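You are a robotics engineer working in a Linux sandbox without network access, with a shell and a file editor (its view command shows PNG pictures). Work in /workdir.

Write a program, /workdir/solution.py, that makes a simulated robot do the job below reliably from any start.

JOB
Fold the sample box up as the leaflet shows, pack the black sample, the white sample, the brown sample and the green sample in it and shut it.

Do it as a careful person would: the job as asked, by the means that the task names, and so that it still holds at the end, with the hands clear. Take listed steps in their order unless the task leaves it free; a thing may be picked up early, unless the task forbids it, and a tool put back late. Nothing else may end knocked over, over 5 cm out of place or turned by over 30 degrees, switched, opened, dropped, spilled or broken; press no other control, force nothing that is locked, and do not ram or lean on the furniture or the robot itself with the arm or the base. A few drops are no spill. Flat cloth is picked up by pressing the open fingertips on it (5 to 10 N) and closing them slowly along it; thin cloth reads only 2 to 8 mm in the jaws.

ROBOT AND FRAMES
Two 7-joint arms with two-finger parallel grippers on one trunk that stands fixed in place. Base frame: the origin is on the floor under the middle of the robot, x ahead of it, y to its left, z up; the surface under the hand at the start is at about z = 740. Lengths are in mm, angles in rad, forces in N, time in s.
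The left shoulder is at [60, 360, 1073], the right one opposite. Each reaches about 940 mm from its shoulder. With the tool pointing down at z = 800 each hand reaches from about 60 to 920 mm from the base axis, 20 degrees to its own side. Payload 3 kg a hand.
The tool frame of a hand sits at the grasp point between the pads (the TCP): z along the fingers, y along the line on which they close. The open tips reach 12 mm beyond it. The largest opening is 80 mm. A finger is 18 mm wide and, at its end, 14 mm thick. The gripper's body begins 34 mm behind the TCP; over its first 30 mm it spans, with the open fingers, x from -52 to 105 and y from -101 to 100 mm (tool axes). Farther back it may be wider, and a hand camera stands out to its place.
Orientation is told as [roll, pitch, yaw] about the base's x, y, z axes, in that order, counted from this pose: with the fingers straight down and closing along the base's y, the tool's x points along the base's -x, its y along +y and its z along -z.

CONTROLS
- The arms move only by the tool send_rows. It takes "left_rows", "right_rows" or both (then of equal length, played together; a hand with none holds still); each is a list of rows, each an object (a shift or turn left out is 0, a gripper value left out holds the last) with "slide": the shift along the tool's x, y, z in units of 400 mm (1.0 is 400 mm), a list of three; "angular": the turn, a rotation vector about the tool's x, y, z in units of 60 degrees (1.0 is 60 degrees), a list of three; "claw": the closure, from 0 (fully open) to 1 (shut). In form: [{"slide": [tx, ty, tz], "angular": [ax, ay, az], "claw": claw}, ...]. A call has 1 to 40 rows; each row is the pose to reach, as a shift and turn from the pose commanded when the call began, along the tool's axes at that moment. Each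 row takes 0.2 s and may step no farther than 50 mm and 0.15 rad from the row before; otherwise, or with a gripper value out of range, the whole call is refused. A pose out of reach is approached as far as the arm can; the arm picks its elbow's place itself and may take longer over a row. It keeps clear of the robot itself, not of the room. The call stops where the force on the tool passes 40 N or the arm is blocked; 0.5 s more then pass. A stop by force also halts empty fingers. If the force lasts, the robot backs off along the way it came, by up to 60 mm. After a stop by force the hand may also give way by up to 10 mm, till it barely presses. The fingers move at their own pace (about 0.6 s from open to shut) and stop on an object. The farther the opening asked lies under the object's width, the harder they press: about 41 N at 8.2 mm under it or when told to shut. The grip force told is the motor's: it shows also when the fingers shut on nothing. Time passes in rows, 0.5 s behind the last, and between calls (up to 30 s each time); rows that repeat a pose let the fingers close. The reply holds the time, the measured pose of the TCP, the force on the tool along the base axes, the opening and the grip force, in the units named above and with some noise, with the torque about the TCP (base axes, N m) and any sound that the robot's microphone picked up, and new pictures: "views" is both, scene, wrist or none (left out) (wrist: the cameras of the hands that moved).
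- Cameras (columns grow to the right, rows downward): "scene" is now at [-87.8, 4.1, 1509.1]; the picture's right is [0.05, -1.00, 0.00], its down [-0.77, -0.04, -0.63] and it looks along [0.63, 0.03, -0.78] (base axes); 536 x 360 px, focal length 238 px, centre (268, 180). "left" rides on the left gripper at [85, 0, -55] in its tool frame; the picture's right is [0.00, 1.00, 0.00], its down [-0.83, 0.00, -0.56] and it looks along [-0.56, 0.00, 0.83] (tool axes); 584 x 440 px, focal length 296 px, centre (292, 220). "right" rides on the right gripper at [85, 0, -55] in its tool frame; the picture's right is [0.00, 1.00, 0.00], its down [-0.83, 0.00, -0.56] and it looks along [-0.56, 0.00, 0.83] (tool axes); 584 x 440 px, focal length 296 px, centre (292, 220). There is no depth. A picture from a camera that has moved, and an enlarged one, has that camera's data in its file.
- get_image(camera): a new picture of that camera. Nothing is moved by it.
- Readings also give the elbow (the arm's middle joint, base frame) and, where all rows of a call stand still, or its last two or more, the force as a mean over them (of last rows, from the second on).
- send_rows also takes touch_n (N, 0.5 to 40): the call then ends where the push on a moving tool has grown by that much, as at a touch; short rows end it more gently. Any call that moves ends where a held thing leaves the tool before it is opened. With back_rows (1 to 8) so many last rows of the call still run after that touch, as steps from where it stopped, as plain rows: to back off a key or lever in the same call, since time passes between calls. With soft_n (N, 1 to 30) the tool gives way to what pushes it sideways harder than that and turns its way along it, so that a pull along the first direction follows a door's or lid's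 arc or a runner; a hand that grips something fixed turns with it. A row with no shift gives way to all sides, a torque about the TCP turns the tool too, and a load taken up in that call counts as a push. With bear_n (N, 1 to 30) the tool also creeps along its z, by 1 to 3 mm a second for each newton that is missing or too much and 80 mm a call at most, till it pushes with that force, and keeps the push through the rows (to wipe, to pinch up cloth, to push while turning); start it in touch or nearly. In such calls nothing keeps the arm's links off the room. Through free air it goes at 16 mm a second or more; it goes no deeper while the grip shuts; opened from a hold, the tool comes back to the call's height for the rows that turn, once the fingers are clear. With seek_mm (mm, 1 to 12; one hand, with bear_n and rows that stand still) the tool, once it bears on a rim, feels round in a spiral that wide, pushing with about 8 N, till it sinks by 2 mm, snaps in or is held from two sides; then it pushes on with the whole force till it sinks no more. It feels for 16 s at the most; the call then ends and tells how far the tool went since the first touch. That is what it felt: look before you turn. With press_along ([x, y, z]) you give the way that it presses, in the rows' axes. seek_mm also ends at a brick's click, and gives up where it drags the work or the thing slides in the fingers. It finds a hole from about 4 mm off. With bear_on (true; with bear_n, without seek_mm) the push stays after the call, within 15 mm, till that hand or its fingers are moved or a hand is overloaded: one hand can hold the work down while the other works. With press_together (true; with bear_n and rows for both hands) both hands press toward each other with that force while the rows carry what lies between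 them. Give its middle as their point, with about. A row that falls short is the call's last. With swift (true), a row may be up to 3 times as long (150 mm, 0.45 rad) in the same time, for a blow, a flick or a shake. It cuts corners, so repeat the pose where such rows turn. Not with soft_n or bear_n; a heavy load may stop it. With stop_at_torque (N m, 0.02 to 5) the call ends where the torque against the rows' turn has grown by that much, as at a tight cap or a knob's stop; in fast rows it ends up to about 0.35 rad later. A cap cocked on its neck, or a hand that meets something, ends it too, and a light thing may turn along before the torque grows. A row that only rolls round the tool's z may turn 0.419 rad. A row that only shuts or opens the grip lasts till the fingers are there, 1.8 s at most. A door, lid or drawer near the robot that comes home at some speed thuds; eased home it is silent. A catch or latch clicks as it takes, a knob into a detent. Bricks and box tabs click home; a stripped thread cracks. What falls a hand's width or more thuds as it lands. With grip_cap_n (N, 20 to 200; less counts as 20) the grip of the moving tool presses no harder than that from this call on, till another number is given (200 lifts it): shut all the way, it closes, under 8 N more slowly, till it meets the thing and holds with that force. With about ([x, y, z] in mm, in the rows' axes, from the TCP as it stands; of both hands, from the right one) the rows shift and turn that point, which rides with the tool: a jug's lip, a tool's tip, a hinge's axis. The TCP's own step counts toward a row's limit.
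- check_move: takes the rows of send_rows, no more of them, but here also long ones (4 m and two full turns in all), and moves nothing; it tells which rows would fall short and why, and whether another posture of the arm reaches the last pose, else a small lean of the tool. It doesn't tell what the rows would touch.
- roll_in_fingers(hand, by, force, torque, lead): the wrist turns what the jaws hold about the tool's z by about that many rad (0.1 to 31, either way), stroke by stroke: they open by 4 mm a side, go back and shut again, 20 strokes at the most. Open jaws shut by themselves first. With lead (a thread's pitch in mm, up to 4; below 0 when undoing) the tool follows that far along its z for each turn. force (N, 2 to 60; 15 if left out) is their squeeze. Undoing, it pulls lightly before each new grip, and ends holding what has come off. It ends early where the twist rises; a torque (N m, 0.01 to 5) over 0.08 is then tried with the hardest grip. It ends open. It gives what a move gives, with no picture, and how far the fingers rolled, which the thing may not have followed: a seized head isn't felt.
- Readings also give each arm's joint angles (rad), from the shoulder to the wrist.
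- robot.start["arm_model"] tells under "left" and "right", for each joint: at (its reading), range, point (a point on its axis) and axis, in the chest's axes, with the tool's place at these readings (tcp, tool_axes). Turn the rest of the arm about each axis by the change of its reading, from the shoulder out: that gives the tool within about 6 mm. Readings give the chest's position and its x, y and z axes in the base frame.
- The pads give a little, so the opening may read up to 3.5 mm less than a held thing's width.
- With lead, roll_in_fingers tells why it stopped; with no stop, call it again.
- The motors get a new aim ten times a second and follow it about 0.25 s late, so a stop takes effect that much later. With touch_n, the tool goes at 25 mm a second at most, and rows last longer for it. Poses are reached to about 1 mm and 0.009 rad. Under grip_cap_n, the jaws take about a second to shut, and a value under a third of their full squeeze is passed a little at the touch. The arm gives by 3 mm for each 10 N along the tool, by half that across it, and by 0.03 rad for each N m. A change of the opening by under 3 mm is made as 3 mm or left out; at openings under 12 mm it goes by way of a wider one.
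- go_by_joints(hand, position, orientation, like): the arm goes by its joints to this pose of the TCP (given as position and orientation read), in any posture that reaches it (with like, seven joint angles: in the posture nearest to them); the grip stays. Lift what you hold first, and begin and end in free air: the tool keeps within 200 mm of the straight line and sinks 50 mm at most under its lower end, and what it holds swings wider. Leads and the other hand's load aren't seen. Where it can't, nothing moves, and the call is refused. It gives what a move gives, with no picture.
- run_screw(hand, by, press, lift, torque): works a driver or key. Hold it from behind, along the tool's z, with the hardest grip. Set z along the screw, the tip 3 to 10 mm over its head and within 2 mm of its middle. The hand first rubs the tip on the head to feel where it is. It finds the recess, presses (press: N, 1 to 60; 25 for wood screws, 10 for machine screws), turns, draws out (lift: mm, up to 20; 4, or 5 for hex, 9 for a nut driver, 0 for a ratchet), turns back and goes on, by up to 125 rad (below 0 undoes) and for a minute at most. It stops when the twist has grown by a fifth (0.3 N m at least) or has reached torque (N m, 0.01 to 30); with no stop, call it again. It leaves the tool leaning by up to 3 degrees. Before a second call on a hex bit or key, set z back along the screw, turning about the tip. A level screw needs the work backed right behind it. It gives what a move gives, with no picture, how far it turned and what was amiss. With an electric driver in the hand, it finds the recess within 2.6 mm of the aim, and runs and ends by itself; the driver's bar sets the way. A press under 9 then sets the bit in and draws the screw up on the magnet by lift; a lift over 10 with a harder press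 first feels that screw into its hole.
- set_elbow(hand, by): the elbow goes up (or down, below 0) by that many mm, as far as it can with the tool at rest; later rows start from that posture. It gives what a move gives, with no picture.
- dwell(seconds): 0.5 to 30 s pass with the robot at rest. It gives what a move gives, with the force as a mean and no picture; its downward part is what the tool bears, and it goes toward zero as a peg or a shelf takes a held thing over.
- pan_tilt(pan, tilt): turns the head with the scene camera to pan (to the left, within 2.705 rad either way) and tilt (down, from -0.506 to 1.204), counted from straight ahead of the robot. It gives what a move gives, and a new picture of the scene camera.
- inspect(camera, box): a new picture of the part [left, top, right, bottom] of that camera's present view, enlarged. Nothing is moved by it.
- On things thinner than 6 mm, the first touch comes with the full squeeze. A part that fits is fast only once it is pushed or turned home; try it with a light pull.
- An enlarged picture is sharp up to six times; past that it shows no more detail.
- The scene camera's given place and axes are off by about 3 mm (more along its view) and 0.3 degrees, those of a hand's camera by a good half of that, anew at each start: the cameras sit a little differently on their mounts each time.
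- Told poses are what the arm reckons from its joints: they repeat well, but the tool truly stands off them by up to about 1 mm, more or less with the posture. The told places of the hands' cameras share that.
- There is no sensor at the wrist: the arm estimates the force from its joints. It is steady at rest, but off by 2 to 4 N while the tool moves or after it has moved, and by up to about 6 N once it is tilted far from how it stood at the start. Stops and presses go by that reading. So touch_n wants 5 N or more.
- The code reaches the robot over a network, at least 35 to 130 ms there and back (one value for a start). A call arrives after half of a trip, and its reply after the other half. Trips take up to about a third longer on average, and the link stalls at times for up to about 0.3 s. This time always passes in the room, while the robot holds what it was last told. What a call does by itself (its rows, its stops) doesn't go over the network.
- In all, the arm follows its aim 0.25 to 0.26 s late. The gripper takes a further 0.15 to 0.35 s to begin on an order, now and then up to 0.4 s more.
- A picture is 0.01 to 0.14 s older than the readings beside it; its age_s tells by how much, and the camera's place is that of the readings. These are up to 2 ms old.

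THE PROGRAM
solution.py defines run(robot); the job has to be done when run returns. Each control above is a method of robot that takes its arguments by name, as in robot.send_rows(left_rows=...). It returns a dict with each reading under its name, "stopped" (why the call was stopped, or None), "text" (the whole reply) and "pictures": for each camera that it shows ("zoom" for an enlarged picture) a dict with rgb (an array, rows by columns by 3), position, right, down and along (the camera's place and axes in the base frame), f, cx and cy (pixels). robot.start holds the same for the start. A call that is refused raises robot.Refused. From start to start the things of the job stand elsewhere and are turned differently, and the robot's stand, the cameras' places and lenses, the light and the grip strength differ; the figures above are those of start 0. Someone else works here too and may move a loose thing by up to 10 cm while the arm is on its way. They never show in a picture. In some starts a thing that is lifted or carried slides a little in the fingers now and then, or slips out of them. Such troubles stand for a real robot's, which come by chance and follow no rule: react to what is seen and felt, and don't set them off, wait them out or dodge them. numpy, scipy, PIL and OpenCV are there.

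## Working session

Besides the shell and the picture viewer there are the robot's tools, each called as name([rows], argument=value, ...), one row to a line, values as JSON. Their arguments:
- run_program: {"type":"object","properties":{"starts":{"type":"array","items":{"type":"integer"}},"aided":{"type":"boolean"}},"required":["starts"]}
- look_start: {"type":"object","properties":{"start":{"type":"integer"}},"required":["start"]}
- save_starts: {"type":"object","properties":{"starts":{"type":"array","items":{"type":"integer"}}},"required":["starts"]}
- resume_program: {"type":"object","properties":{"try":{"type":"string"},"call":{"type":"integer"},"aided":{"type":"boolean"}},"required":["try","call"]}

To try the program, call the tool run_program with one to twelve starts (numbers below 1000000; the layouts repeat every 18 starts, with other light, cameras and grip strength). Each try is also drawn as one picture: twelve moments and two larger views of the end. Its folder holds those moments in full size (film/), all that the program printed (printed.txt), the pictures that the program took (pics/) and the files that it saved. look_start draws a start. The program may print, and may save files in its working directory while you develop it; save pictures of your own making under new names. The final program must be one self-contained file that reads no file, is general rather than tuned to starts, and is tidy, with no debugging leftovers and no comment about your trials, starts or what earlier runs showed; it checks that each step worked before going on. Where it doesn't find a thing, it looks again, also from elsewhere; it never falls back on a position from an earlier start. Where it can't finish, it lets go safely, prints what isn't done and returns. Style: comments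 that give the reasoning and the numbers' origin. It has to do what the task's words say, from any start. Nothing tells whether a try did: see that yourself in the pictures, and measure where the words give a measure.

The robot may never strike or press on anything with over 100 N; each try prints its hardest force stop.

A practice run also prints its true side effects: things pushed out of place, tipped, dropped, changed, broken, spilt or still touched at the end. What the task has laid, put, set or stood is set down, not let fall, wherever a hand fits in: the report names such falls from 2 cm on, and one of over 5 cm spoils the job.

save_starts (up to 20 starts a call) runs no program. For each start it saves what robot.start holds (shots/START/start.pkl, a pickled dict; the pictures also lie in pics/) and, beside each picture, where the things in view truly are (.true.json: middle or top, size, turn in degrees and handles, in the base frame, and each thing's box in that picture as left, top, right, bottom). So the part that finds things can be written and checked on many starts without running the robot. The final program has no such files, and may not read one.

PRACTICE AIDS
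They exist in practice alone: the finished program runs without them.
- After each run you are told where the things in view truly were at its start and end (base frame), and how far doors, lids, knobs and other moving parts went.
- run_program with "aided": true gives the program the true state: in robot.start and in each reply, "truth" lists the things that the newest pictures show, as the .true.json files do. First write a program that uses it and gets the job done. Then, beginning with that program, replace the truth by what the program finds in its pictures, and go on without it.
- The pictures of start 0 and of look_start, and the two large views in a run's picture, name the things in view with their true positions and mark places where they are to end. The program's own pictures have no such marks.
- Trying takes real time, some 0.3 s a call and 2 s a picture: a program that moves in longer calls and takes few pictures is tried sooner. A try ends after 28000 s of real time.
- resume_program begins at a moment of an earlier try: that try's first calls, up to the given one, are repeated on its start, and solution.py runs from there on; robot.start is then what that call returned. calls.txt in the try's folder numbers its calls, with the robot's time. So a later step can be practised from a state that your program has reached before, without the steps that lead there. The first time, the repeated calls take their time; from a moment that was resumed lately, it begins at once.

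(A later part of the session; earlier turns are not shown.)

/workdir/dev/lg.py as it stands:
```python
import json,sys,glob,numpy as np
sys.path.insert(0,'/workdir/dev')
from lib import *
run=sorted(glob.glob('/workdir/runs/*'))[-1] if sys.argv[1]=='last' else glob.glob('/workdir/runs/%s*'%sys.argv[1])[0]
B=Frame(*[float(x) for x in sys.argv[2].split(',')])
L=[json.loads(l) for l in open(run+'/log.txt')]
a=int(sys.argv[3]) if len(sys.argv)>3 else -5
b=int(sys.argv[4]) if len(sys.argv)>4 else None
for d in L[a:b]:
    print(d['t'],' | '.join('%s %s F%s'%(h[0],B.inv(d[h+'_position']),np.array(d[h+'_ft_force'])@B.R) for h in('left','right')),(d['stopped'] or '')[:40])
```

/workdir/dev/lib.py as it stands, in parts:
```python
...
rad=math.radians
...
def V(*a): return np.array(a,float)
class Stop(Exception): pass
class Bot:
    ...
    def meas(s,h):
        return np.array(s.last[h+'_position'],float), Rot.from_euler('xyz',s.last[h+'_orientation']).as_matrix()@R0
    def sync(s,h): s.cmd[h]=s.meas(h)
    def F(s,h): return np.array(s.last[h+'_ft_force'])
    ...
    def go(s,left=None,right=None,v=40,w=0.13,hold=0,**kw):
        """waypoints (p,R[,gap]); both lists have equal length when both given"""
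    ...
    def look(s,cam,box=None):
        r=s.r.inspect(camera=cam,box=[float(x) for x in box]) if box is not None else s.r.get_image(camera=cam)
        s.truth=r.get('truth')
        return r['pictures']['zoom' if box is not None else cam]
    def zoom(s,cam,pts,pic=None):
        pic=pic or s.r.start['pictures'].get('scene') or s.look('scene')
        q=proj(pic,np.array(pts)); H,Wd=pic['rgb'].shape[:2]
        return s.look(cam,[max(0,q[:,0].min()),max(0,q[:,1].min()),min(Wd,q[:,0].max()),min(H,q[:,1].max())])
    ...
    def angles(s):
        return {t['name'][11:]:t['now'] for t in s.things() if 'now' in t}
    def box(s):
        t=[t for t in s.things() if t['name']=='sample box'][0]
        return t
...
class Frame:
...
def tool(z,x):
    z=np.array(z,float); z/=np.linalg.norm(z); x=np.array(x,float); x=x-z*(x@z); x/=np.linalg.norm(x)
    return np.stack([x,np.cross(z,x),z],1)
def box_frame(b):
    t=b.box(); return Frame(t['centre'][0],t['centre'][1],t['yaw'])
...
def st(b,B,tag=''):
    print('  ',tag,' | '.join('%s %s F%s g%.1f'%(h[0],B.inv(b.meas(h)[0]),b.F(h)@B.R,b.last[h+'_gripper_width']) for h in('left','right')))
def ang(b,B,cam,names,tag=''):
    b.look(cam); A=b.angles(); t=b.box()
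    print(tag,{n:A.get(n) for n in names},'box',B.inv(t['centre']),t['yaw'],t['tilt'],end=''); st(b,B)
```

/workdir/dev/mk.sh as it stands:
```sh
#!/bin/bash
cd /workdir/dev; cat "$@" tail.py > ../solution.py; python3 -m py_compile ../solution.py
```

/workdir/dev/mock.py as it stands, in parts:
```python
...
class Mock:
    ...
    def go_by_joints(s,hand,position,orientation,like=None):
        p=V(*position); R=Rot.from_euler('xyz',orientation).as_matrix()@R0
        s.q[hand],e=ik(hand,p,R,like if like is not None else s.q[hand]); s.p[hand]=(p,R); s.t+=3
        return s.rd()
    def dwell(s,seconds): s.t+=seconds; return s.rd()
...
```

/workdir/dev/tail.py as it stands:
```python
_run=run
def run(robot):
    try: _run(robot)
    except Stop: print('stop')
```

run_program(starts=[16], aided=true)

```text
start 16: the program ran to its end; ended at 90 s after 64 calls; force stops 0; side effects: none; picture: runs/031_start16/film.png
truly, at the start (base frame, mm): sample box middle [426.0, 20.0, 741.0], turned -92.0 degrees; sample middle [435.0, -222.0, 762.0], turned -98.0 degrees; sample box inside top [428.0, 20.0, 743.0], turned -92.0 degrees; sample middle [512.0, -236.0, 762.0], turned -105.0 degrees; sample middle [589.0, -250.0, 762.0], turned -103.0 degrees; sample middle [665.0, -265.0, 762.0], turned -96.0 degrees; sample board middle [550.0, -243.0, 746.0], turned -101.0 degrees; sample box left lid wing middle [634.0, 127.0, 741.0], turned to 0.0 degrees (shut 90.0, open 0.0); sample box lid middle [627.0, 14.0, 741.0], turned to 0.0 degrees (shut 90.0, open 0.0); sample box lid flap middle [721.0, 11.0, 741.0], turned to 0.0 degrees (shut 90.0, open 0.0); sample box left back ear middle [532.0, 140.0, 741.0], turned to 0.0 degrees (shut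 90.0, open 0.0); sample box right side middle [422.0, -103.0, 741.0], turned to 0.0 degrees (shut 90.0, open 0.0); sample box back wall middle [529.0, 17.0, 741.0], turned to -0.0 degrees (shut 90.0, open 0.0); sample box right front ear middle [317.0, -99.0, 741.0], turned to -0.0 degrees (shut 90.0, open 0.0); box leaflet middle [741.0, 409.0, 873.0], turned -82.0 degrees; sample box right back ear middle [525.0, -106.0, 741.0], turned to 0.0 degrees (shut 90.0, open 0.0)
truly, at the end (base frame, mm): sample box middle [427.0, 20.0, 742.0], turned -92.0 degrees; sample middle [435.0, -222.0, 762.0], turned -98.0 degrees; sample box inside top [428.0, 20.0, 743.0], turned -92.0 degrees; sample box left side middle [430.0, 143.0, 741.0], turned to -0.0 degrees (shut 90.0, open 0.0); sample box right side middle [423.0, -103.0, 742.0], turned to 0.0 degrees (shut 90.0, open 0.0); sample box right back ear middle [526.0, -105.0, 742.0], turned to 0.1 degrees (shut 90.0, open 0.0); sample box left front ear middle [325.0, 146.0, 742.0], turned to 0.0 degrees (shut 90.0, open 0.0); sample box back wall middle [530.0, 17.0, 742.0], turned to -0.0 degrees (shut 90.0, open 0.0); sample box left back ear middle [533.0, 140.0, 742.0], turned to 0.0 degrees (shut 90.0, open 0.0); sample box right front ear middle [318.0, -100.0, 742.0], turned to 0.0 degrees (shut 90.0, open 0.0); sample box front wall middle [323.0, 23.0, 742.0], turned to 0.0 degrees (shut 90.0, open 0.0); sample box wall top middle [299.0, 24.0, 742.0], turned to -0.0 degrees (shut 90.0, open 0.0); sample box inner wall middle [274.0, 25.0, 742.0], turned to -0.0 degrees (shut 90.0, open 0.0); sample box lid middle [628.0, 15.0, 741.0], turned to -0.0 degrees (shut 90.0, open 0.0); sample board middle [550.0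, -243.0, 746.0], turned -101.0 degrees; sample box left lid wing middle [634.0, 128.0, 742.0], turned to 0.0 degrees (shut 90.0, open 0.0)
truly, parts that move: sample box left lid wing turns from 90 (shut) to 0 (open) degrees: 0 at the start, 0 to 0 on the way, 0 at the end; sample box lid turns from 90 (shut) to 0 (open) degrees: 0 at the start, 0 to 0 on the way, -0 at the end; sample box lid flap turns from 90 (shut) to 0 (open) degrees: 0 at the start, 0 to 0 on the way, 0 at the end; sample box left back ear turns from 90 (shut) to 0 (open) degrees: 0 at the start, 0 to 0 on the way, 0 at the end; sample box right side turns from 90 (shut) to 0 (open) degrees: 0 at the start, 0 to 9.8 on the way, 0 at the end; sample box back wall turns from 90 (shut) to 0 (open) degrees: -0 at the start, -0 to -0 on the way, -0 at the end; sample box right front ear turns from 90 (shut) to 0 (open) degrees: -0 at the start, -0 to -0 on the way, 0 at the end; sample box right back ear turns from 90 (shut) to 0 (open) degrees: 0 at the start, 0 to 0.1 on the way, 0.1 at the end
 press l [-69.3  21.3  14.4] F[-5.6 -4.1 28.7] g0.0 | r [266.7 103.  190.2] F[-0.8 -0.2  0.4] g79.9
   card l [-69.1  21.4  14.4] F[-5.2 -3.8 28.3] g0.0 | r [136.7 -16.8  15.6] F[-0.2 -0.7  6.3] g0.0
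   hover [48.5  2.2]
   hover [46.4  1. ]
   hover [43.9  1.4]
   push 38.5 [41.1  0.6] 9.5 [0.2 0.4 1.1]
N=4 {'right side': 9.2} box [-0.  1.  1.] -92.0 0    l [-68.9  21.6  14.4] F[-5.2 -3.4 28.2] g0.0 | r [155.9 -15.9  20. ] F[ 4.1 -1.9 -3.7] g0.0
   card l [-68.8  21.7  14.4] F[-4.3 -2.9 27.8] g0.0 | r [137.  -16.4  15.7] F[ 0.  -1.   5.1] g0.0
   hover [49.4  2.3]
   hover [45.9  1.3]
   hover [44.   0.7]
   push 38.5 [41.5  0.8] 7.7 [ 0.3  2.7 -0.8]
N=6 {'right side': 8.9} box [-0.  1.  1.] -92.0 0    l [-68.9  21.8  14.5] F[-4.  -2.3 27.3] g0.0 | r [156.  -15.9  20.2] F[ 7.3  0.6 -2.9] g0.0
   card l [-68.9  21.9  14.6] F[-1.3 -1.2 26.9] g0.0 | r [137.  -16.2  15.8] F[3.6 0.6 5. ] g0.0
   hover [48.   2.2]
   hover [46.3  1.2]
   hover [44.1  0.1]
   push 38.5 [41.4  0.8] 9.4 [ 1.5 -0.3  0.4]
N=9 {'right side': 9.8} box [-0.  1.  1.] -92.0 0    l [-68.9  22.   14.6] F[-2.3 -1.4 27.1] g0.0 | r [155.9 -16.1  20.7] F[ 7.9 -0.4 -3.1] g0.0
   up l [-70.   21.6  24.4] F[0.7 0.3 1. ] g0.0 | r [163.2 -15.6  33.1] F[ 0.1  0.5 -1.3] g0.0
   press l [-69.4  20.6  25. ] F[ 0.9 -0.2  0.2] g0.0 | r [69.4 19.4 15.7] F[ 8.1 -3.9 28. ] g0.0
   card l [-136.8  -16.    15.1] F[-0.4  0.5  2. ] g0.0 | r [69.1 19.6 15.7] F[ 6.6 -3.1 28.3] g0.0
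   hover [48.4  3. ]
   hover [46.2  1.1]
   hover [43.5  0.4]
   push 38.5 [42.4  0.6] 10.9 [1.6 0.1 1.6]
N=4 {'left side': 9.9} box [-0.  1.  1.] -92.0 0    l [-156.5  -15.1   19.9] F[-9.6 -0.   0. ] g0.0 | r [69.  19.8 15.7] F[ 6.7 -2.2 27.9] g0.0
   card l [-137.   -15.2   14.7] F[0.9 1.4 4.2] g0.0 | r [69.  19.7 15.8] F[ 5.8 -3.1 27.7] g0.0
   hover [48.6  2.5]
   hover [46.2  1.3]
   hover [43.7  0.5]
   push 38.5 [42.6  0.9] 12.3 [ 0.  -0.7  0.2]
N=6 {'left side': 9.2} box [-1.  1.  1.] -92.0 0    l [-156.8  -15.4   19.3] F[-9.8 -1.2 -1.9] g0.0 | r [69.  19.8 15.8] F[ 6.4 -2.9 27.9] g0.0
   card l [-136.7  -15.3   15. ] F[0.9 0.9 4.6] g0.0 | r [68.8 19.9 15.8] F[ 5.2 -1.2 26.9] g0.0
   hover [48.5  2.7]
   hover [46.3  0.9]
   hover [43.3  1.3]
   push 38.5 [42.5  1.3] 12.0 [-0.6 -0.1  1.3]
N=9 {'left side': 7.8} box [-1.  1.  1.] -92.0 0    l [-156.5  -15.8   19. ] F[-13.2   0.3  -0.3] g0.0 | r [68.9 19.9 15.8] F[ 6.3 -1.5 27.8] g0.0
   up l [-163.   -14.9   32.7] F[2.2 0.4 1.1] g0.0 | r [69.8 19.3 25.3] F[ 0.2  0.6 -2.1] g0.0
```

```bash
cd /workdir/dev && cp steps.py steps_old.py && cat > steps.py <<'E'
HAND={1:'right',-1:'left'}
def tag(b,t):
    if type(b.r).__name__=='Mock': b.r.tag=t
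def down(B,x): return B.R@tool((0,0,-1),x)
def mv(b,h,way,**kw): return b.go(**{h:way},**kw)
def release(b,h):
    if b.__dict__.setdefault('bearing',{}).pop(h,None):
        p,R=b.cmd[h]; mv(b,h,[(p+V(0,0,22),R)],v=6); b.sync(h)
def travel(b,B,h,p,R,g=None,z=90):
    release(b,h)
    q=B.inv(b.cmd[h][0]); Q=b.cmd[h][1]
    way=[(B.p(q[0],q[1],z),Q)] if q[2]<z-5 else []
    mv(b,h,way+[(B.p(p[0],p[1],max(z,p[2])),R,g),(B.p(*p),R)],v=35,w=0.145)
def bear(b,h,n=28):
    mv(b,h,[b.cmd[h]],hold=6,bear_n=n,bear_on=True); b.__dict__.setdefault('bearing',{})[h]=n
def press(b,B,s,u,v,n=28,x=None):
    h=HAND[s]; R=down(B,x or (s,0,0))
    travel(b,B,h,(u,v,20),R,0)
    mv(b,h,[(B.p(u,v,z),R) for z in(18,17,16,15,14,13)],v=3)
    bear(b,h,n)
class Edge:
    def __init__(s,B,hinge,out,x,gap=0):
        s.B=B; s.H=V(*hinge,0); s.o=V(*out,0); s.R=down(B,x); s.gap=gap; s.t=14+gap/2
    def __call__(s,d,z): return (s.B.p(s.H+s.o*(d+s.t)+V(0,0,z+12)),s.R)
    def inv(s,P):
        q=s.B.inv(P)-s.H; return V(q@s.o-s.t,q[2]-12)
def seat(b,B,h,at,L,n=8.5):
    pos=lambda: at.inv(b.meas(h)[0])
    travel(b,B,h,B.inv(at(L-20,8)[0]),at.R,at.gap)
    mv(b,h,[at(L-20,z) for z in(6,5,4,3,2,1)],v=4)
    z0=pos()[1]-3; at.H=at.H+V(0,0,z0)
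    z=1.2
    mv(b,h,[at(L-20,7),at(L+9,7),at(L+9,3),at(L+7,z)],v=12)
    for d in(L+4.5,L+2):
        z+=0.7*(0.9-pos()[1]); mv(b,h,[at(d,z)])
    z+=0.7*(0.9-pos()[1])
    f0=b.F(h); d=L-2.5
    for i in range(4):
        mv(b,h,[at(d,z)],v=3,hold=1)
        N=(b.F(h)-f0)@(B.R@at.o)
        if N>n-1.5: break
        d-=min(2.5,(n-N)/3)
    print('   seat',round(d,1),pos(),round(N,1))
    return d,z,pos()[0]
def fold(b,B,s,hinge,out,L,peak,x,secs=4,names=()):
    h=HAND[s]; at=Edge(B,hinge,out,x)
    d,z,e=seat(b,B,h,at,L)
    way=[]
    for a in range(7,71,7):
        r=d+max(0,a-35)/12; way.append(at(r*np.cos(rad(a)),z-0.7+r*np.sin(rad(a))))
    def face(a,r=L-9):
        t=rad(a); return at(r*np.cos(t)+1.5*np.sin(t),1.5+r*np.sin(t)-1.5*np.cos(t))
    way.append(at(L*0.37,L*0.72))
    way+=[face(a) for a in np.linspace(90,peak,7)]
    mv(b,h,way,v=5)
    if names: ang(b,B,h,names,'peak')
    if secs: b.r.dwell(seconds=secs)
    mv(b,h,[face(a) for a in np.linspace(peak,60,6)],v=12)
def ear(b,B,s,e,peak=140):
    h=HAND[s]; R=down(B,(s,0,0))
    def at(f,r=35):
        t=rad(f); d=V(-np.sin(t),np.cos(t)); n=V(np.cos(t),np.sin(t))
        c=V(103,78)+d*r+n*(1.5+9*abs(n[0])+14*abs(n[1]))
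        return (B.p(s*c[0],e*c[1],38),R)
    travel(b,B,h,(s*138,e*113,38),R,0)
    mv(b,h,[at(f) for f in np.linspace(0,peak,12)]+[at(f) for f in np.linspace(peak,65,5)],v=15)
def show(b,B,t):
    b.zoom('scene',[B.p(u,v,z) for u in(-150,150) for v in(-180,200) for z in(0,60)])
    x=b.box(); print('##',t,B.inv(x['centre']),x['yaw'],x['tilt'],b.angles())
def part1(b,B):
    tag(b,'R'); press(b,B,-1,-70,20); fold(b,B,1,(101.3,-15),(1,0),42,147,(0,-1,0),25,['right side'])
    tag(b,'L'); press(b,B,1,70,20); fold(b,B,-1,(-101.3,-15),(-1,0),42,147,(0,-1,0),25,['left side'])
    tag(b,'Le'); ear(b,B,-1,1); ear(b,B,-1,-1)
    tag(b,'Re'); press(b,B,-1,-70,10); ear(b,B,1,1); ear(b,B,1,-1)
    travel(b,B,'right',(200,-130,100),down(B,(1,0,0)))
    travel(b,B,'left',(-200,0,100),down(B,(-1,0,0)))
    show(b,B,'ears')
POSTURE={15:[-1.32, 0.26, 1.54, 2.46, -0.4, 0.71, -0.52],25:[-1.32, 0.43, 1.54, 2.44, -0.62, 0.79, -0.37],35:[-1.32, 0.6, 1.55, 2.42, -0.81, 0.89, -0.24],45:[-1.32, 0.77, 1.57, 2.4, -0.96, 1.02, -0.14]}
def home(b,sw=25):
    for s,h in HAND.items():
        b.last=b.r.go_by_joints(hand=h,position=[520,-s*250,930],orientation=[0,0,s*rad(60)],like=POSTURE[sw]); b.sync(h)
def e2(a): return V(np.cos(rad(a)),np.sin(rad(a)))
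def roll(b,B,u=18,dbg=True,phase=0):
    h='right'; R=down(B,(1,0,0)); G=30; z0=0.7; dx=0
    N=['front wall','wall top','inner wall','left side','right side','left front ear','right front ear']
    def A(t):
        if dbg:
            b.look('right'); a=b.angles(); x=b.box(); print(t,[a.get(n) for n in N],B.inv(x['centre']),x['yaw'],end=''); st(b,B)
    at=lambda x,z,g=G:(B.p(u,-81.5-x-dx-14-g/2,z+12+z0),R,g)
    pad=lambda x,z,g:(B.p(u,-81.5-x-dx+g/2,z+12+z0),R,g)
    def push(w,t,v=5):
        mv(b,h,w,v=v,touch_n=14); A(t)
        if b.last['stopped']: raise Stop()
    if phase<1:
        E=Edge(B,(u,-81.5),(0,-1),(1,0,0),G)
        d,z,e=seat(b,B,h,E,90.8,7); z0=E.H[2]; dx=e-90.8
        arc=lambda a,r:at(r*np.cos(rad(a)),z-0.7+r*np.sin(rad(a)))
        push([arc(a,d-dx) for a in range(3,37,3)],'A36')
        mv(b,h,[arc(a,87.6) for a in(28,20,14)]+[at(98,15),at(98,8)],v=8); A('rest')
        mv(b,h,[at(98,3),at(93,2)],v=4)
        face=lambda a,r:at(r*np.cos(rad(a)),max(2,1.5+r*np.sin(rad(a))-9))
        push([face(a,87.5) for a in range(6,31,6)]+[at(66,48),at(55,55),at(36,60)],'30,55')
        push([at(25,65),at(14,69),at(-9.5,70)],'70,55')
        push([at(-18,68),at(-26.8,65)],'85,55')
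    if phase<2:
        push([at(-33,52.5)],'86,75')
        push([at(-36,46)],'86,85')
    for x,z in((-38,42),(-41,36),(-41.5,26),(-41.5,15)):
        push([at(x,z)],z)
    for g in(24,16,10,6):
        mv(b,h,[pad(2,13,g)],v=6,hold=1); A(g)
    mv(b,h,[pad(8.5,13,24)],hold=1); mv(b,h,[pad(8.5,60,24)],v=20); A('out')
E
cat > e5.py <<'E'
def run(robot):
    b=Bot(robot); B=box_frame(b)
    home(b,35)
    part1(b,B); B=box_frame(b)
    press(b,B,-1,-55,40,x=(-np.sin(rad(35)),np.cos(rad(35)),0)); tag(b,'roll')
    roll(b,B)
E
./mk.sh lib.py steps.py e5.py
```

```text
(no output)
```

run_program(starts=[16], aided=true)

```text
start 16: the program ran to its end; ended at 115 s after 32 calls; force stops 1, the hardest at 46 N; side effects: none; picture: runs/032_start16/film.png
truly, at the start (base frame, mm): sample box middle [426.0, 20.0, 741.0], turned -92.0 degrees; sample middle [435.0, -222.0, 762.0], turned -98.0 degrees; sample box inside top [428.0, 20.0, 743.0], turned -92.0 degrees; sample middle [512.0, -236.0, 762.0], turned -105.0 degrees; sample middle [589.0, -250.0, 762.0], turned -103.0 degrees; sample middle [665.0, -265.0, 762.0], turned -96.0 degrees; sample board middle [550.0, -243.0, 746.0], turned -101.0 degrees; sample box left lid wing middle [634.0, 127.0, 741.0], turned to 0.0 degrees (shut 90.0, open 0.0); sample box lid middle [627.0, 14.0, 741.0], turned to 0.0 degrees (shut 90.0, open 0.0); sample box lid flap middle [721.0, 11.0, 741.0], turned to 0.0 degrees (shut 90.0, open 0.0); sample box left back ear middle [532.0, 140.0, 741.0], turned to 0.0 degrees (shut 90.0, open 0.0); sample box right side middle [422.0, -103.0, 741.0], turned to 0.0 degrees (shut 90.0, open 0.0); sample box back wall middle [529.0, 17.0, 741.0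], turned to -0.0 degrees (shut 90.0, open 0.0); sample box right front ear middle [317.0, -99.0, 741.0], turned to -0.0 degrees (shut 90.0, open 0.0); box leaflet middle [741.0, 409.0, 873.0], turned -82.0 degrees; sample box right back ear middle [525.0, -106.0, 741.0], turned to 0.0 degrees (shut 90.0, open 0.0)
truly, at the end (base frame, mm): sample box middle [412.0, -12.0, 742.0], turned -88.0 degrees; sample middle [435.0, -222.0, 762.0], turned -98.0 degrees; sample box inside top [413.0, -12.0, 743.0], turned -88.0 degrees; sample middle [665.0, -265.0, 762.0], turned -96.0 degrees; sample box left back ear middle [510.0, 86.0, 764.0], turned to 18.2 degrees (shut 90.0, open 0.0); sample box right side middle [414.0, -116.0, 763.0], turned to 83.7 degrees (shut 90.0, open 0.0); sample box left lid wing middle [613.0, 107.0, 742.0], turned to 0.0 degrees (shut 90.0, open 0.0); sample box back wall middle [515.0, -10.0, 742.0], turned to -0.4 degrees (shut 90.0, open 0.0); sample box right back ear middle [517.0, -114.0, 763.0], turned to -0.6 degrees (shut 90.0, open 0.0); sample box left side middle [409.0, 91.0, 763.0], turned to 84.8 degrees (shut 90.0, open 0.0); sample box lid middle [613.0, -7.0, 741.0], turned to 0.3 degrees (shut 90.0, open 0.0); sample box front wall middle [308.0, -15.0, 742.0], turned to 0.7 degrees (shut 90.0, open 0.0); sample box right front ear middle [309.0, -119.0, 763.0], turned to -0.5 degrees (shut 90.0, open 0.0); sample box wall top middle [283.0, -16.0, 742.0], turned to -0.0 degrees (shut 90.0, open 0.0); sample box inner wall middle [259.0, -16.0, 742.0], turned to -0.0 degrees (shut 90.0, open 0.0); sample box right lid wing middle [619.0, -120.0, 742.0], turned to 0.1 degrees (shut 90.0, open 0.0)
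truly, parts that move: sample box left lid wing turns from 90 (shut) to 0 (open) degrees: 0 at the start, 0 to 0 on the way, 0 at the end; sample box lid turns from 90 (shut) to 0 (open) degrees: 0 at the start, 0 to 0.3 on the way, 0.3 at the end; sample box lid flap turns from 90 (shut) to 0 (open) degrees: 0 at the start, 0 to 0 on the way, 0 at the end; sample box left back ear turns from 90 (shut) to 0 (open) degrees: 0 at the start, -13.8 to 18.2 on the way, 18.2 at the end; sample box right side turns from 90 (shut) to 0 (open) degrees: 0 at the start, 0 to 140.6 on the way, 83.7 at the end; sample box back wall turns from 90 (shut) to 0 (open) degrees: -0 at the start, -0.4 to -0 on the way, -0.4 at the end; sample box right front ear turns from 90 (shut) to 0 (open) degrees: -0 at the start, -13.1 to -0 on the way, -0.5 at the end; sample box right back ear turns from 90 (shut) to 0 (open) degrees: 0 at the start, -13 to 0 on the way, -0.6 at the end
   seat 38.4 [40.9  0.6] 7.4
peak {'right side': 138.7} box [0. 0. 1.] -92.0 0    l [-69.   19.8  14.7] F[-5.2 -3.9 28.4] g0.0 | r [ 89.5 -14.8  36.6] F[ 4.6  0.6 10.2] g0.0
   seat 39.5 [42.3  0.9] 8.3
peak {'left side': 139.1} box [-0.  1.  1.] -92.0 0    l [-89.8 -14.6  35.8] F[-3.6 -0.  11.8] g0.0 | r [69.2 19.8 15.6] F[ 6.4 -1.9 27.5] g0.0
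STOPPED stopped in row 10 (right hand): the force on the tool passed its limit at 46 N (the readings are from after the stop); the commanded pose is now the measured one
stop
```

```bash
cd /workdir && python3 dev/lg.py last 426,20,-92 -5; tail -5 runs/032_start16/calls.txt; tail -1 runs/032_start16/log.txt | python3 -c "
import json,sys
print(json.loads(sys.stdin.read())['text'][-900:])"; ls runs/032_start16/film; cat dev/mont.py
```

```text
75.0 l [-157.6  -14.8   12.8] F[-8.7 -2.1  4.7] | r [69.2 19.6 15.6] F[ 7.  -2.6 28. ] 
81.6 l [-89.8 -14.6  35.8] F[-3.6 -0.  11.8] | r [69.2 19.8 15.6] F[ 6.4 -1.9 27.5] 
109.0 l [-133.1  -14.4   41.6] F[1.2 0.8 1.2] | r [68.9 20.  15.8] F[ 5.5 -0.9 27.4] 
112.6 l [-138.   113.4   37.2] F[-0.3 -1.1  0.6] | r [68.7 20.1 15.8] F[ 5.7 -2.6 28.5] 
115.2 l [-83.2 108.5  38.4] F[-0.1  0.4  0.3] | r [72.5 18.2 16.5] F[0.4 0.8 0.2] stopped in row 10 (right hand): the forc
28 81.7 s get_image
29 107.3 s dwell
30 109.0 s send_rows
31 112.6 s send_rows
32 115.2 s send_rows
_ft_torque: [-0.1, -0.09, 0.15]
left_gripper_width: 0.0
left_finger_force: 25.6
left_joint angles: [-0.487, 0.888, 0.953, 2.119, -1.138, 0.794, -0.37]
left_elbow: [335.0, 429.0, 1234.9]
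right_position: [441.7, -53.1, 756.5]
right_orientation: [0.004, 0.012, 1.543]
right_ft_force: [0.8, -0.4, 0.2]
right_ft_torque: [0.12, 0.15, -0.07]
right_gripper_width: 0.0
right_finger_force: 1.0
right_joint angles: [-0.34, 0.824, 0.894, 2.274, -1.199, 0.672, -0.068]
right_elbow: [333.2, -389.1, 1250.1]
left joints allow a turn about the tool's z of: [3.316, -3.316]
chest position: [0.2, 0.0, 1072.9]
chest axes: [[1.0, -0.0001, -0.0001], [0.0001, 1.0, 0.0], [0.0001, 0.0, 1.0]]
head pan, tilt: [-0.229, 0.909]
stops so far: 1, the hardest at 46 N
stopped in row 10 (right hand): the force on the tool passed its limit at 46 N (the readings are from after the stop); the commanded pose is now the measured one
00_0s.png
01_7s.png
02_13s.png
03_19s.png
04_29s.png
05_54s.png
06_65s.png
07_70s.png
08_82s.png
09_107s.png
10_115s.png
11_115s.png
import sys,cv2,numpy as np,glob,os
# usage: mont.py rundir cols scale idx...
d=sys.argv[1]; cols=int(sys.argv[2]); sc=float(sys.argv[3])
if not os.path.isdir(d): d=sorted(glob.glob('/workdir/runs/%s*'%d))[-1] if d!='last' else sorted(glob.glob('/workdir/runs/*'))[-1]
fs=sorted(f for f in glob.glob(d+'/pics/*.png') if not os.path.basename(f).startswith('000'))
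if len(sys.argv)>4:
    sel=[]
    for a in sys.argv[4:]:
        if ':' in a:
            i,j=a.split(':'); sel+=fs[int(i or 0):int(j) if j else None]
        else: sel.append(fs[int(a)])
    fs=sel
I=[]
for f in fs:
    im=cv2.imread(f); c=np.zeros((440,584,3),np.uint8); c[:im.shape[0],:im.shape[1]]=im[:440,:584]
    cv2.putText(c,os.path.basename(f)[:-4],(5,18),0,0.6,(0,255,255),2); I.append(c)
if all(cv2.imread(f).shape[0]==360 for f in fs): I=[c[:360,:536] for c in I]
while len(I)%cols: I.append(np.zeros_like(I[0]))
g=np.vstack([np.hstack(I[i:i+cols]) for i in range(0,len(I),cols)])
cv2.imwrite('/workdir/pics/a.png',cv2.resize(g,None,fx=sc,fy=sc,interpolation=cv2.INTER_AREA if sc<1 else cv2.INTER_CUBIC))
print(d,len(fs))
```

View /workdir/runs/032_start16/film.png

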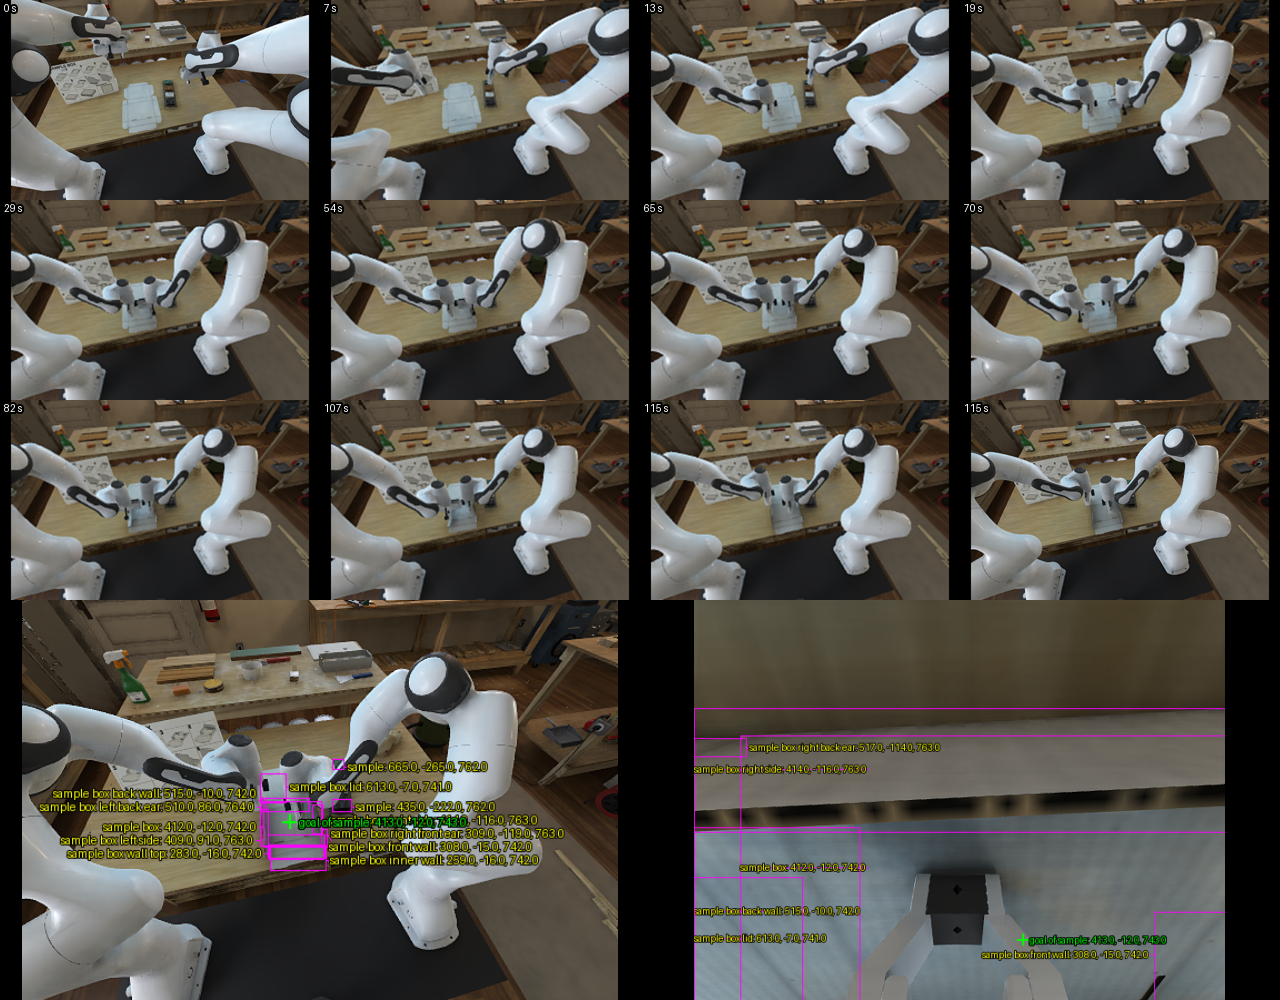

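```bash
cd /workdir/dev && cat > e8.py <<'E'
def run(robot):
    b=Bot(robot); B=Frame(426,20,-92)
    s=-1;e=1;h='left'; R=down(B,(s,0,0))
    def at(f,r=35):
        t=rad(f); d=V(-np.sin(t),np.cos(t)); n=V(np.cos(t),np.sin(t))
        c=V(103,78)+d*r+n*(1.5+9*abs(n[0])+14*abs(n[1]))
        return (B.p(s*c[0],e*c[1],38),R)
    for f in(0,8,16,24,32,40,50,60):
        mv(b,h,[at(f)],v=5,touch_n=10)
        ang(b,B,h,['left side','left back ear','back wall','lid'],f)
        if b.last['stopped']: break
    b.zoom('scene',[B.p(u,v,z) for u in(-150,-50) for v in(50,160) for z in(0,60)])
E
./mk.sh lib.py steps.py e8.py
```

```text
(no output)
```

resume_program(try="032_start16", call=31, aided=true)

```text
start 16: the program ran to its end; ended at 121 s after 18 calls; force stops 0; side effects: sample box is still touched; sample box left back ear is still touched; picture: runs/033_start16/film.png
truly, at the start (base frame, mm): sample box middle [426.0, 20.0, 741.0], turned -92.0 degrees; sample middle [435.0, -222.0, 762.0], turned -98.0 degrees; sample box inside top [428.0, 20.0, 743.0], turned -92.0 degrees; sample middle [512.0, -236.0, 762.0], turned -105.0 degrees; sample middle [589.0, -250.0, 762.0], turned -103.0 degrees; sample middle [665.0, -265.0, 762.0], turned -96.0 degrees; sample board middle [550.0, -243.0, 746.0], turned -101.0 degrees; sample box left lid wing middle [634.0, 127.0, 741.0], turned to 0.0 degrees (shut 90.0, open 0.0); sample box lid middle [627.0, 14.0, 741.0], turned to 0.0 degrees (shut 90.0, open 0.0); sample box lid flap middle [721.0, 11.0, 741.0], turned to 0.0 degrees (shut 90.0, open 0.0); sample box left back ear middle [532.0, 140.0, 741.0], turned to 0.0 degrees (shut 90.0, open 0.0); sample box right side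 middle [422.0, -103.0, 741.0], turned to 0.0 degrees (shut 90.0, open 0.0); sample box back wall middle [529.0, 17.0, 741.0], turned to -0.0 degrees (shut 90.0, open 0.0); sample box right front ear middle [317.0, -99.0, 741.0], turned to -0.0 degrees (shut 90.0, open 0.0); box leaflet middle [741.0, 409.0, 873.0], turned -82.0 degrees; sample box right back ear middle [525.0, -106.0, 741.0], turned to 0.0 degrees (shut 90.0, open 0.0)
truly, at the end (base frame, mm): sample box middle [428.0, 19.0, 743.0], turned -92.0 degrees; sample middle [435.0, -222.0, 762.0], turned -98.0 degrees; sample box inside top [430.0, 19.0, 744.0], turned -92.0 degrees; sample middle [665.0, -265.0, 762.0], turned -96.0 degrees; sample box left back ear middle [532.0, 102.0, 763.0], turned to 25.7 degrees (shut 90.0, open 0.0); sample box right side middle [424.0, -84.0, 764.0], turned to 83.8 degrees (shut 90.0, open 0.0); sample box right back ear middle [526.0, -89.0, 765.0], turned to -0.6 degrees (shut 90.0, open 0.0); sample box back wall middle [532.0, 15.0, 742.0], turned to -3.4 degrees (shut 90.0, open 0.0); sample box left lid wing middle [637.0, 124.0, 742.0], turned to 0.0 degrees (shut 90.0, open 0.0); sample box left side middle [432.0, 117.0, 764.0], turned to 101.4 degrees (shut 90.0, open 0.0); sample box lid middle [629.0, 11.0, 741.0], turned to 2.7 degrees (shut 90.0, open 0.0); sample box front wall middle [325.0, 24.0, 742.0], turned to 0.7 degrees (shut 90.0, open 0.0); sample box wall top middle [300.0, 25.0, 742.0], turned to -0.0 degrees (shut 90.0, open 0.0); sample box inner wall middle [276.0, 26.0, 742.0], turned to -0.0 degrees (shut 90.0, open 0.0); sample box lid flap middle [723.0, 7.0, 742.0], turned to -0.0 degrees (shut 90.0, open 0.0); sample board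 middle [550.0, -243.0, 746.0], turned -101.0 degrees
truly, parts that move: sample box left lid wing turns from 90 (shut) to 0 (open) degrees: 0 at the start, 0 to 0 on the way, 0 at the end; sample box lid turns from 90 (shut) to 0 (open) degrees: 0 at the start, 0 to 2.7 on the way, 2.7 at the end; sample box lid flap turns from 90 (shut) to 0 (open) degrees: 0 at the start, 0 to 0 on the way, -0 at the end; sample box left back ear turns from 90 (shut) to 0 (open) degrees: 0 at the start, -13.8 to 25.7 on the way, 25.7 at the end; sample box right side turns from 90 (shut) to 0 (open) degrees: 0 at the start, 0 to 140.6 on the way, 83.8 at the end; sample box back wall turns from 90 (shut) to 0 (open) degrees: -0 at the start, -3.4 to -0 on the way, -3.4 at the end; sample box right front ear turns from 90 (shut) to 0 (open) degrees: -0 at the start, -13.1 to -0 on the way, -0.5 at the end; sample box right back ear turns from 90 (shut) to 0 (open) degrees: 0 at the start, -13 to 0 on the way, -0.6 at the end
0 {'left side': 86.7, 'left back ear': 5.7, 'back wall': 0.0, 'lid': -0.0} box [-1.  1.  1.] -92.0 0    l [-113.   112.3   38.4] F[-0.4 -0.4 -0.7] g0.0 | r [68.6 20.1 15.6] F[ 5.5 -2.5 27.6] g0.0
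8 {'left side': 89.8, 'left back ear': 6.3, 'back wall': 0.0, 'lid': -0.0} box [-1.  1.  1.] -92.0 0    l [-110.6  114.    38.5] F[-0.5 -1.8 -0.6] g0.0 | r [68.6 20.2 15.6] F[ 4.9 -2.1 27.8] g0.0
16 {'left side': 90.6, 'left back ear': 13.5, 'back wall': 0.0, 'lid': -0.0} box [-1.  1.  1.] -92.0 0    l [-107.1  115.1   38.2] F[-1.1 -2.5  0. ] g0.0 | r [68.6 20.2 15.6] F[ 5.1 -2.1 27.6] g0.0
24 {'left side': 94.4, 'left back ear': 18.5, 'back wall': 0.0, 'lid': -0.0} box [-1.  1.  1.] -92.0 0    l [-103.   116.3   38.5] F[-1.6 -1.5 -0.2] g0.0 | r [68.5 20.2 15.6] F[ 4.5 -2.2 27.7] g0.0
32 {'left side': 95.2, 'left back ear': 24.7, 'back wall': 0.0, 'lid': 0.0} box [-1.  1.  1.] -92.0 0    l [-99.1 116.   38.6] F[-4.2 -1.7 -0.3] g0.0 | r [68.5 20.2 15.6] F[ 4.9 -2.1 27.8] g0.0
40 {'left side': 95.3, 'left back ear': 24.8, 'back wall': -0.0, 'lid': 0.0} box [-0.1  2.   2. ] -92.0 0    l [-97.6 116.7  38.4] F[-8.9 -1.7  0.4] g0.0 | r [68.8 20.4 15.6] F[ 5.5 -2.1 27.8] g0.0
50 {'left side': 96.2, 'left back ear': 25.1, 'back wall': -0.5, 'lid': 0.4} box [-0.1  2.   2. ] -92.0 0    l [-94.1 116.9  38.3] F[-14.7   1.6   0.6] g0.0 | r [69.5 20.6 15.8] F[ 7.4 -2.2 29. ] g0.0
60 {'left side': 101.3, 'left back ear': 25.6, 'back wall': -3.4, 'lid': 2.7} box [-0.1  2.   2. ] -92.0 1    l [-90.3 116.   38.8] F[-19.4   7.6   2.5] g0.0 | r [69.8 20.7 16.8] F[ 9.3 -2.2 30.6] g0.0
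```

```bash
cd /workdir/dev && python3 - <<'E'
s=open('steps.py').read()
a=s.index('def ear('); e=s.index('def show(')
s=s[:a]+'''def ear(b,B,s,e,peak=138,dbg=False):
    h=HAND[s]; R=down(B,(s,0,0)); nm=HAND[s]+(' back ear' if e>0 else ' front ear')
    def at(f,r=38):
        t=rad(f); d=V(-np.sin(t),np.cos(t)); n=V(np.cos(t),np.sin(t))
        c=V(102.5,78)+d*r+n*(1.5+9*abs(n[0])+19*abs(n[1]))
        return (B.p(s*c[0],e*c[1],20),R)
    travel(b,B,h,(s*124,e*116,20),R,0,z=70)
    if dbg:
        for f in(0,12,24,36,48,60,75,90,105,120,peak):
            mv(b,h,[at(f)],v=5,touch_n=10)
            ang(b,B,h,[HAND[s]+' side',nm],f)
            if b.last['stopped']: raise Stop()
    else:
        mv(b,h,[at(f) for f in np.linspace(0,peak,12)],v=15,touch_n=12)
        if b.last['stopped']: raise Stop()
    mv(b,h,[at(f) for f in np.linspace(peak,60,5)],v=15)
'''+s[e:]
open('steps.py','w').write(s)
E
cat > e8.py <<'E'
def run(robot):
    b=Bot(robot); B=Frame(426.5,20,-92); b.bearing={'right':28}
    ear(b,B,-1,1,dbg=True); ear(b,B,-1,-1)
    tag(b,'Re'); press(b,B,-1,-70,10); ear(b,B,1,1); ear(b,B,1,-1)
    travel(b,B,'right',(200,-130,100),down(B,(1,0,0)))
    travel(b,B,'left',(-200,0,100),down(B,(-1,0,0)))
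    show(b,B,'ears'); B=box_frame(b)
    press(b,B,-1,-55,40,x=(-np.sin(rad(35)),np.cos(rad(35)),0)); tag(b,'roll')
    roll(b,B)
E
./mk.sh lib.py steps.py e8.py
```

```text
(no output)
```

resume_program(try="032_start16", call=31, aided=true)

```text
start 16: the program ran to its end; ended at 120 s after 11 calls; force stops 0; side effects: sample box is still touched; sample box left back ear is still touched; picture: runs/034_start16/film.png
truly, at the start (base frame, mm): sample box middle [426.0, 20.0, 741.0], turned -92.0 degrees; sample middle [435.0, -222.0, 762.0], turned -98.0 degrees; sample box inside top [428.0, 20.0, 743.0], turned -92.0 degrees; sample middle [512.0, -236.0, 762.0], turned -105.0 degrees; sample middle [589.0, -250.0, 762.0], turned -103.0 degrees; sample middle [665.0, -265.0, 762.0], turned -96.0 degrees; sample board middle [550.0, -243.0, 746.0], turned -101.0 degrees; sample box left lid wing middle [634.0, 127.0, 741.0], turned to 0.0 degrees (shut 90.0, open 0.0); sample box lid middle [627.0, 14.0, 741.0], turned to 0.0 degrees (shut 90.0, open 0.0); sample box lid flap middle [721.0, 11.0, 741.0], turned to 0.0 degrees (shut 90.0, open 0.0); sample box left back ear middle [532.0, 140.0, 741.0], turned to 0.0 degrees (shut 90.0, open 0.0); sample box right side middle [422.0, -103.0, 741.0], turned to 0.0 degrees (shut 90.0, open 0.0); sample box back wall middle [529.0, 17.0, 741.0], turned to -0.0 degrees (shut 90.0, open 0.0); sample box right front ear middle [317.0, -99.0, 741.0], turned to -0.0 degrees (shut 90.0, open 0.0); box leaflet middle [741.0, 409.0, 873.0], turned -82.0 degrees; sample box right back ear middle [525.0, -106.0, 741.0], turned to 0.0 degrees (shut 90.0, open 0.0)
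truly, at the end (base frame, mm): sample box middle [429.0, 19.0, 742.0], turned -93.0 degrees; sample middle [435.0, -222.0, 762.0], turned -98.0 degrees; sample box inside top [431.0, 19.0, 743.0], turned -93.0 degrees; sample middle [665.0, -265.0, 762.0], turned -96.0 degrees; sample box left back ear middle [535.0, 105.0, 762.0], turned to 16.9 degrees (shut 90.0, open 0.0); sample box right side middle [424.0, -85.0, 763.0], turned to 83.8 degrees (shut 90.0, open 0.0); sample box left lid wing middle [639.0, 122.0, 742.0], turned to 0.0 degrees (shut 90.0, open 0.0); sample box right back ear middle [526.0, -90.0, 763.0], turned to -0.6 degrees (shut 90.0, open 0.0); sample box back wall middle [532.0, 14.0, 742.0], turned to -0.1 degrees (shut 90.0, open 0.0); sample box left side middle [434.0, 117.0, 763.0], turned to 97.7 degrees (shut 90.0, open 0.0); sample box lid middle [630.0, 9.0, 742.0], turned to 0.1 degrees (shut 90.0, open 0.0); sample box front wall middle [326.0, 24.0, 742.0], turned to 0.4 degrees (shut 90.0, open 0.0); sample box wall top middle [301.0, 25.0, 742.0], turned to -0.0 degrees (shut 90.0, open 0.0); sample box inner wall middle [277.0, 27.0, 742.0], turned to -0.0 degrees (shut 90.0, open 0.0); sample box lid flap middle [724.0, 4.0, 742.0], turned to -0.0 degrees (shut 90.0, open 0.0); sample board middle [550.0, -243.0, 746.0], turned -101.0 degrees
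truly, parts that move: sample box left lid wing turns from 90 (shut) to 0 (open) degrees: 0 at the start, 0 to 0 on the way, 0 at the end; sample box lid turns from 90 (shut) to 0 (open) degrees: 0 at the start, 0 to 0.4 on the way, 0.1 at the end; sample box lid flap turns from 90 (shut) to 0 (open) degrees: 0 at the start, 0 to 0 on the way, -0 at the end; sample box left back ear turns from 90 (shut) to 0 (open) degrees: 0 at the start, -0.6 to 16.9 on the way, 16.9 at the end; sample box right side turns from 90 (shut) to 0 (open) degrees: 0 at the start, 0 to 83.8 on the way, 83.8 at the end; sample box back wall turns from 90 (shut) to 0 (open) degrees: -0 at the start, -0.5 to -0 on the way, -0.1 at the end; sample box right front ear turns from 90 (shut) to 0 (open) degrees: -0 at the start, -0.5 to -0 on the way, -0.5 at the end; sample box right back ear turns from 90 (shut) to 0 (open) degrees: 0 at the start, -0.6 to 0 on the way, -0.6 at the end
0 {'left side': 90.4, 'left back ear': 4.2} box [-1.   0.5  1. ] -92.0 0    l [-112.9  116.1   20.5] F[-1.3  0.2  0. ] g0.0 | r [68.7 19.7 15.6] F[ 4.7 -2.2 27.5] g0.0
12 {'left side': 94.9, 'left back ear': 8.2} box [-1.   0.5  1. ] -92.0 0    l [-108.6  117.9   20.3] F[-1.7 -1.5  1.1] g0.0 | r [68.7 19.7 15.6] F[ 5.  -2.2 27.9] g0.0
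24 {'left side': 97.4, 'left back ear': 16.6} box [-1.   0.5  1. ] -92.0 0    l [-103.6  119.5   20.5] F[-5.1 -0.8  0.9] g0.0 | r [68.6 19.7 15.6] F[ 4.7 -2.3 27.5] g0.0
36 {'left side': 98.9, 'left back ear': 16.7} box [-0.1  1.5  2. ] -92.0 0    l [-101.   121.3   20.5] F[-12.4  -0.3   2.3] g0.0 | r [69.7 20.2 15.9] F[ 7.2 -2.5 28.6] g0.0
STOPPED stopped in row 2 (left hand): the force on the tool changed by as much as was asked; the commanded pose now lies on the row's line, as far along as the tool got
48 {'left side': 97.7, 'left back ear': 16.9} box [0.9 2.5 2. ] -93.0 0    l [-99.8 123.6  20.8] F[-6.4  2.5  1.3] g0.0 | r [70.7 20.5 15.5] F[ 8.7 -1.7 27.7] g0.0
stop
```

```bash
cd /workdir/dev && python3 - <<'E'
s=open('steps.py').read()
a=s.index('    def at(f,r=38):'); e=s.index('    if dbg:\n        for f in(0,12')
s=s[:a]+'''    def at(f):
        t=rad(f); d=V(-np.sin(t),np.cos(t)); n=V(np.cos(t),np.sin(t))
        r=np.interp(f,(70,110),(42,28)); k=np.interp(f,(70,110),(9,-9))
        c=V(102.5,78)+d*r+n*1.5+V(k,14)
        return (B.p(s*c[0],e*c[1],38),R)
    travel(b,B,h,(s*124,e*134,38),R,0,z=70)
'''+s[e:]
open('steps.py','w').write(s)
E
./mk.sh lib.py steps.py e8.py
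```

```text
(no output)
```

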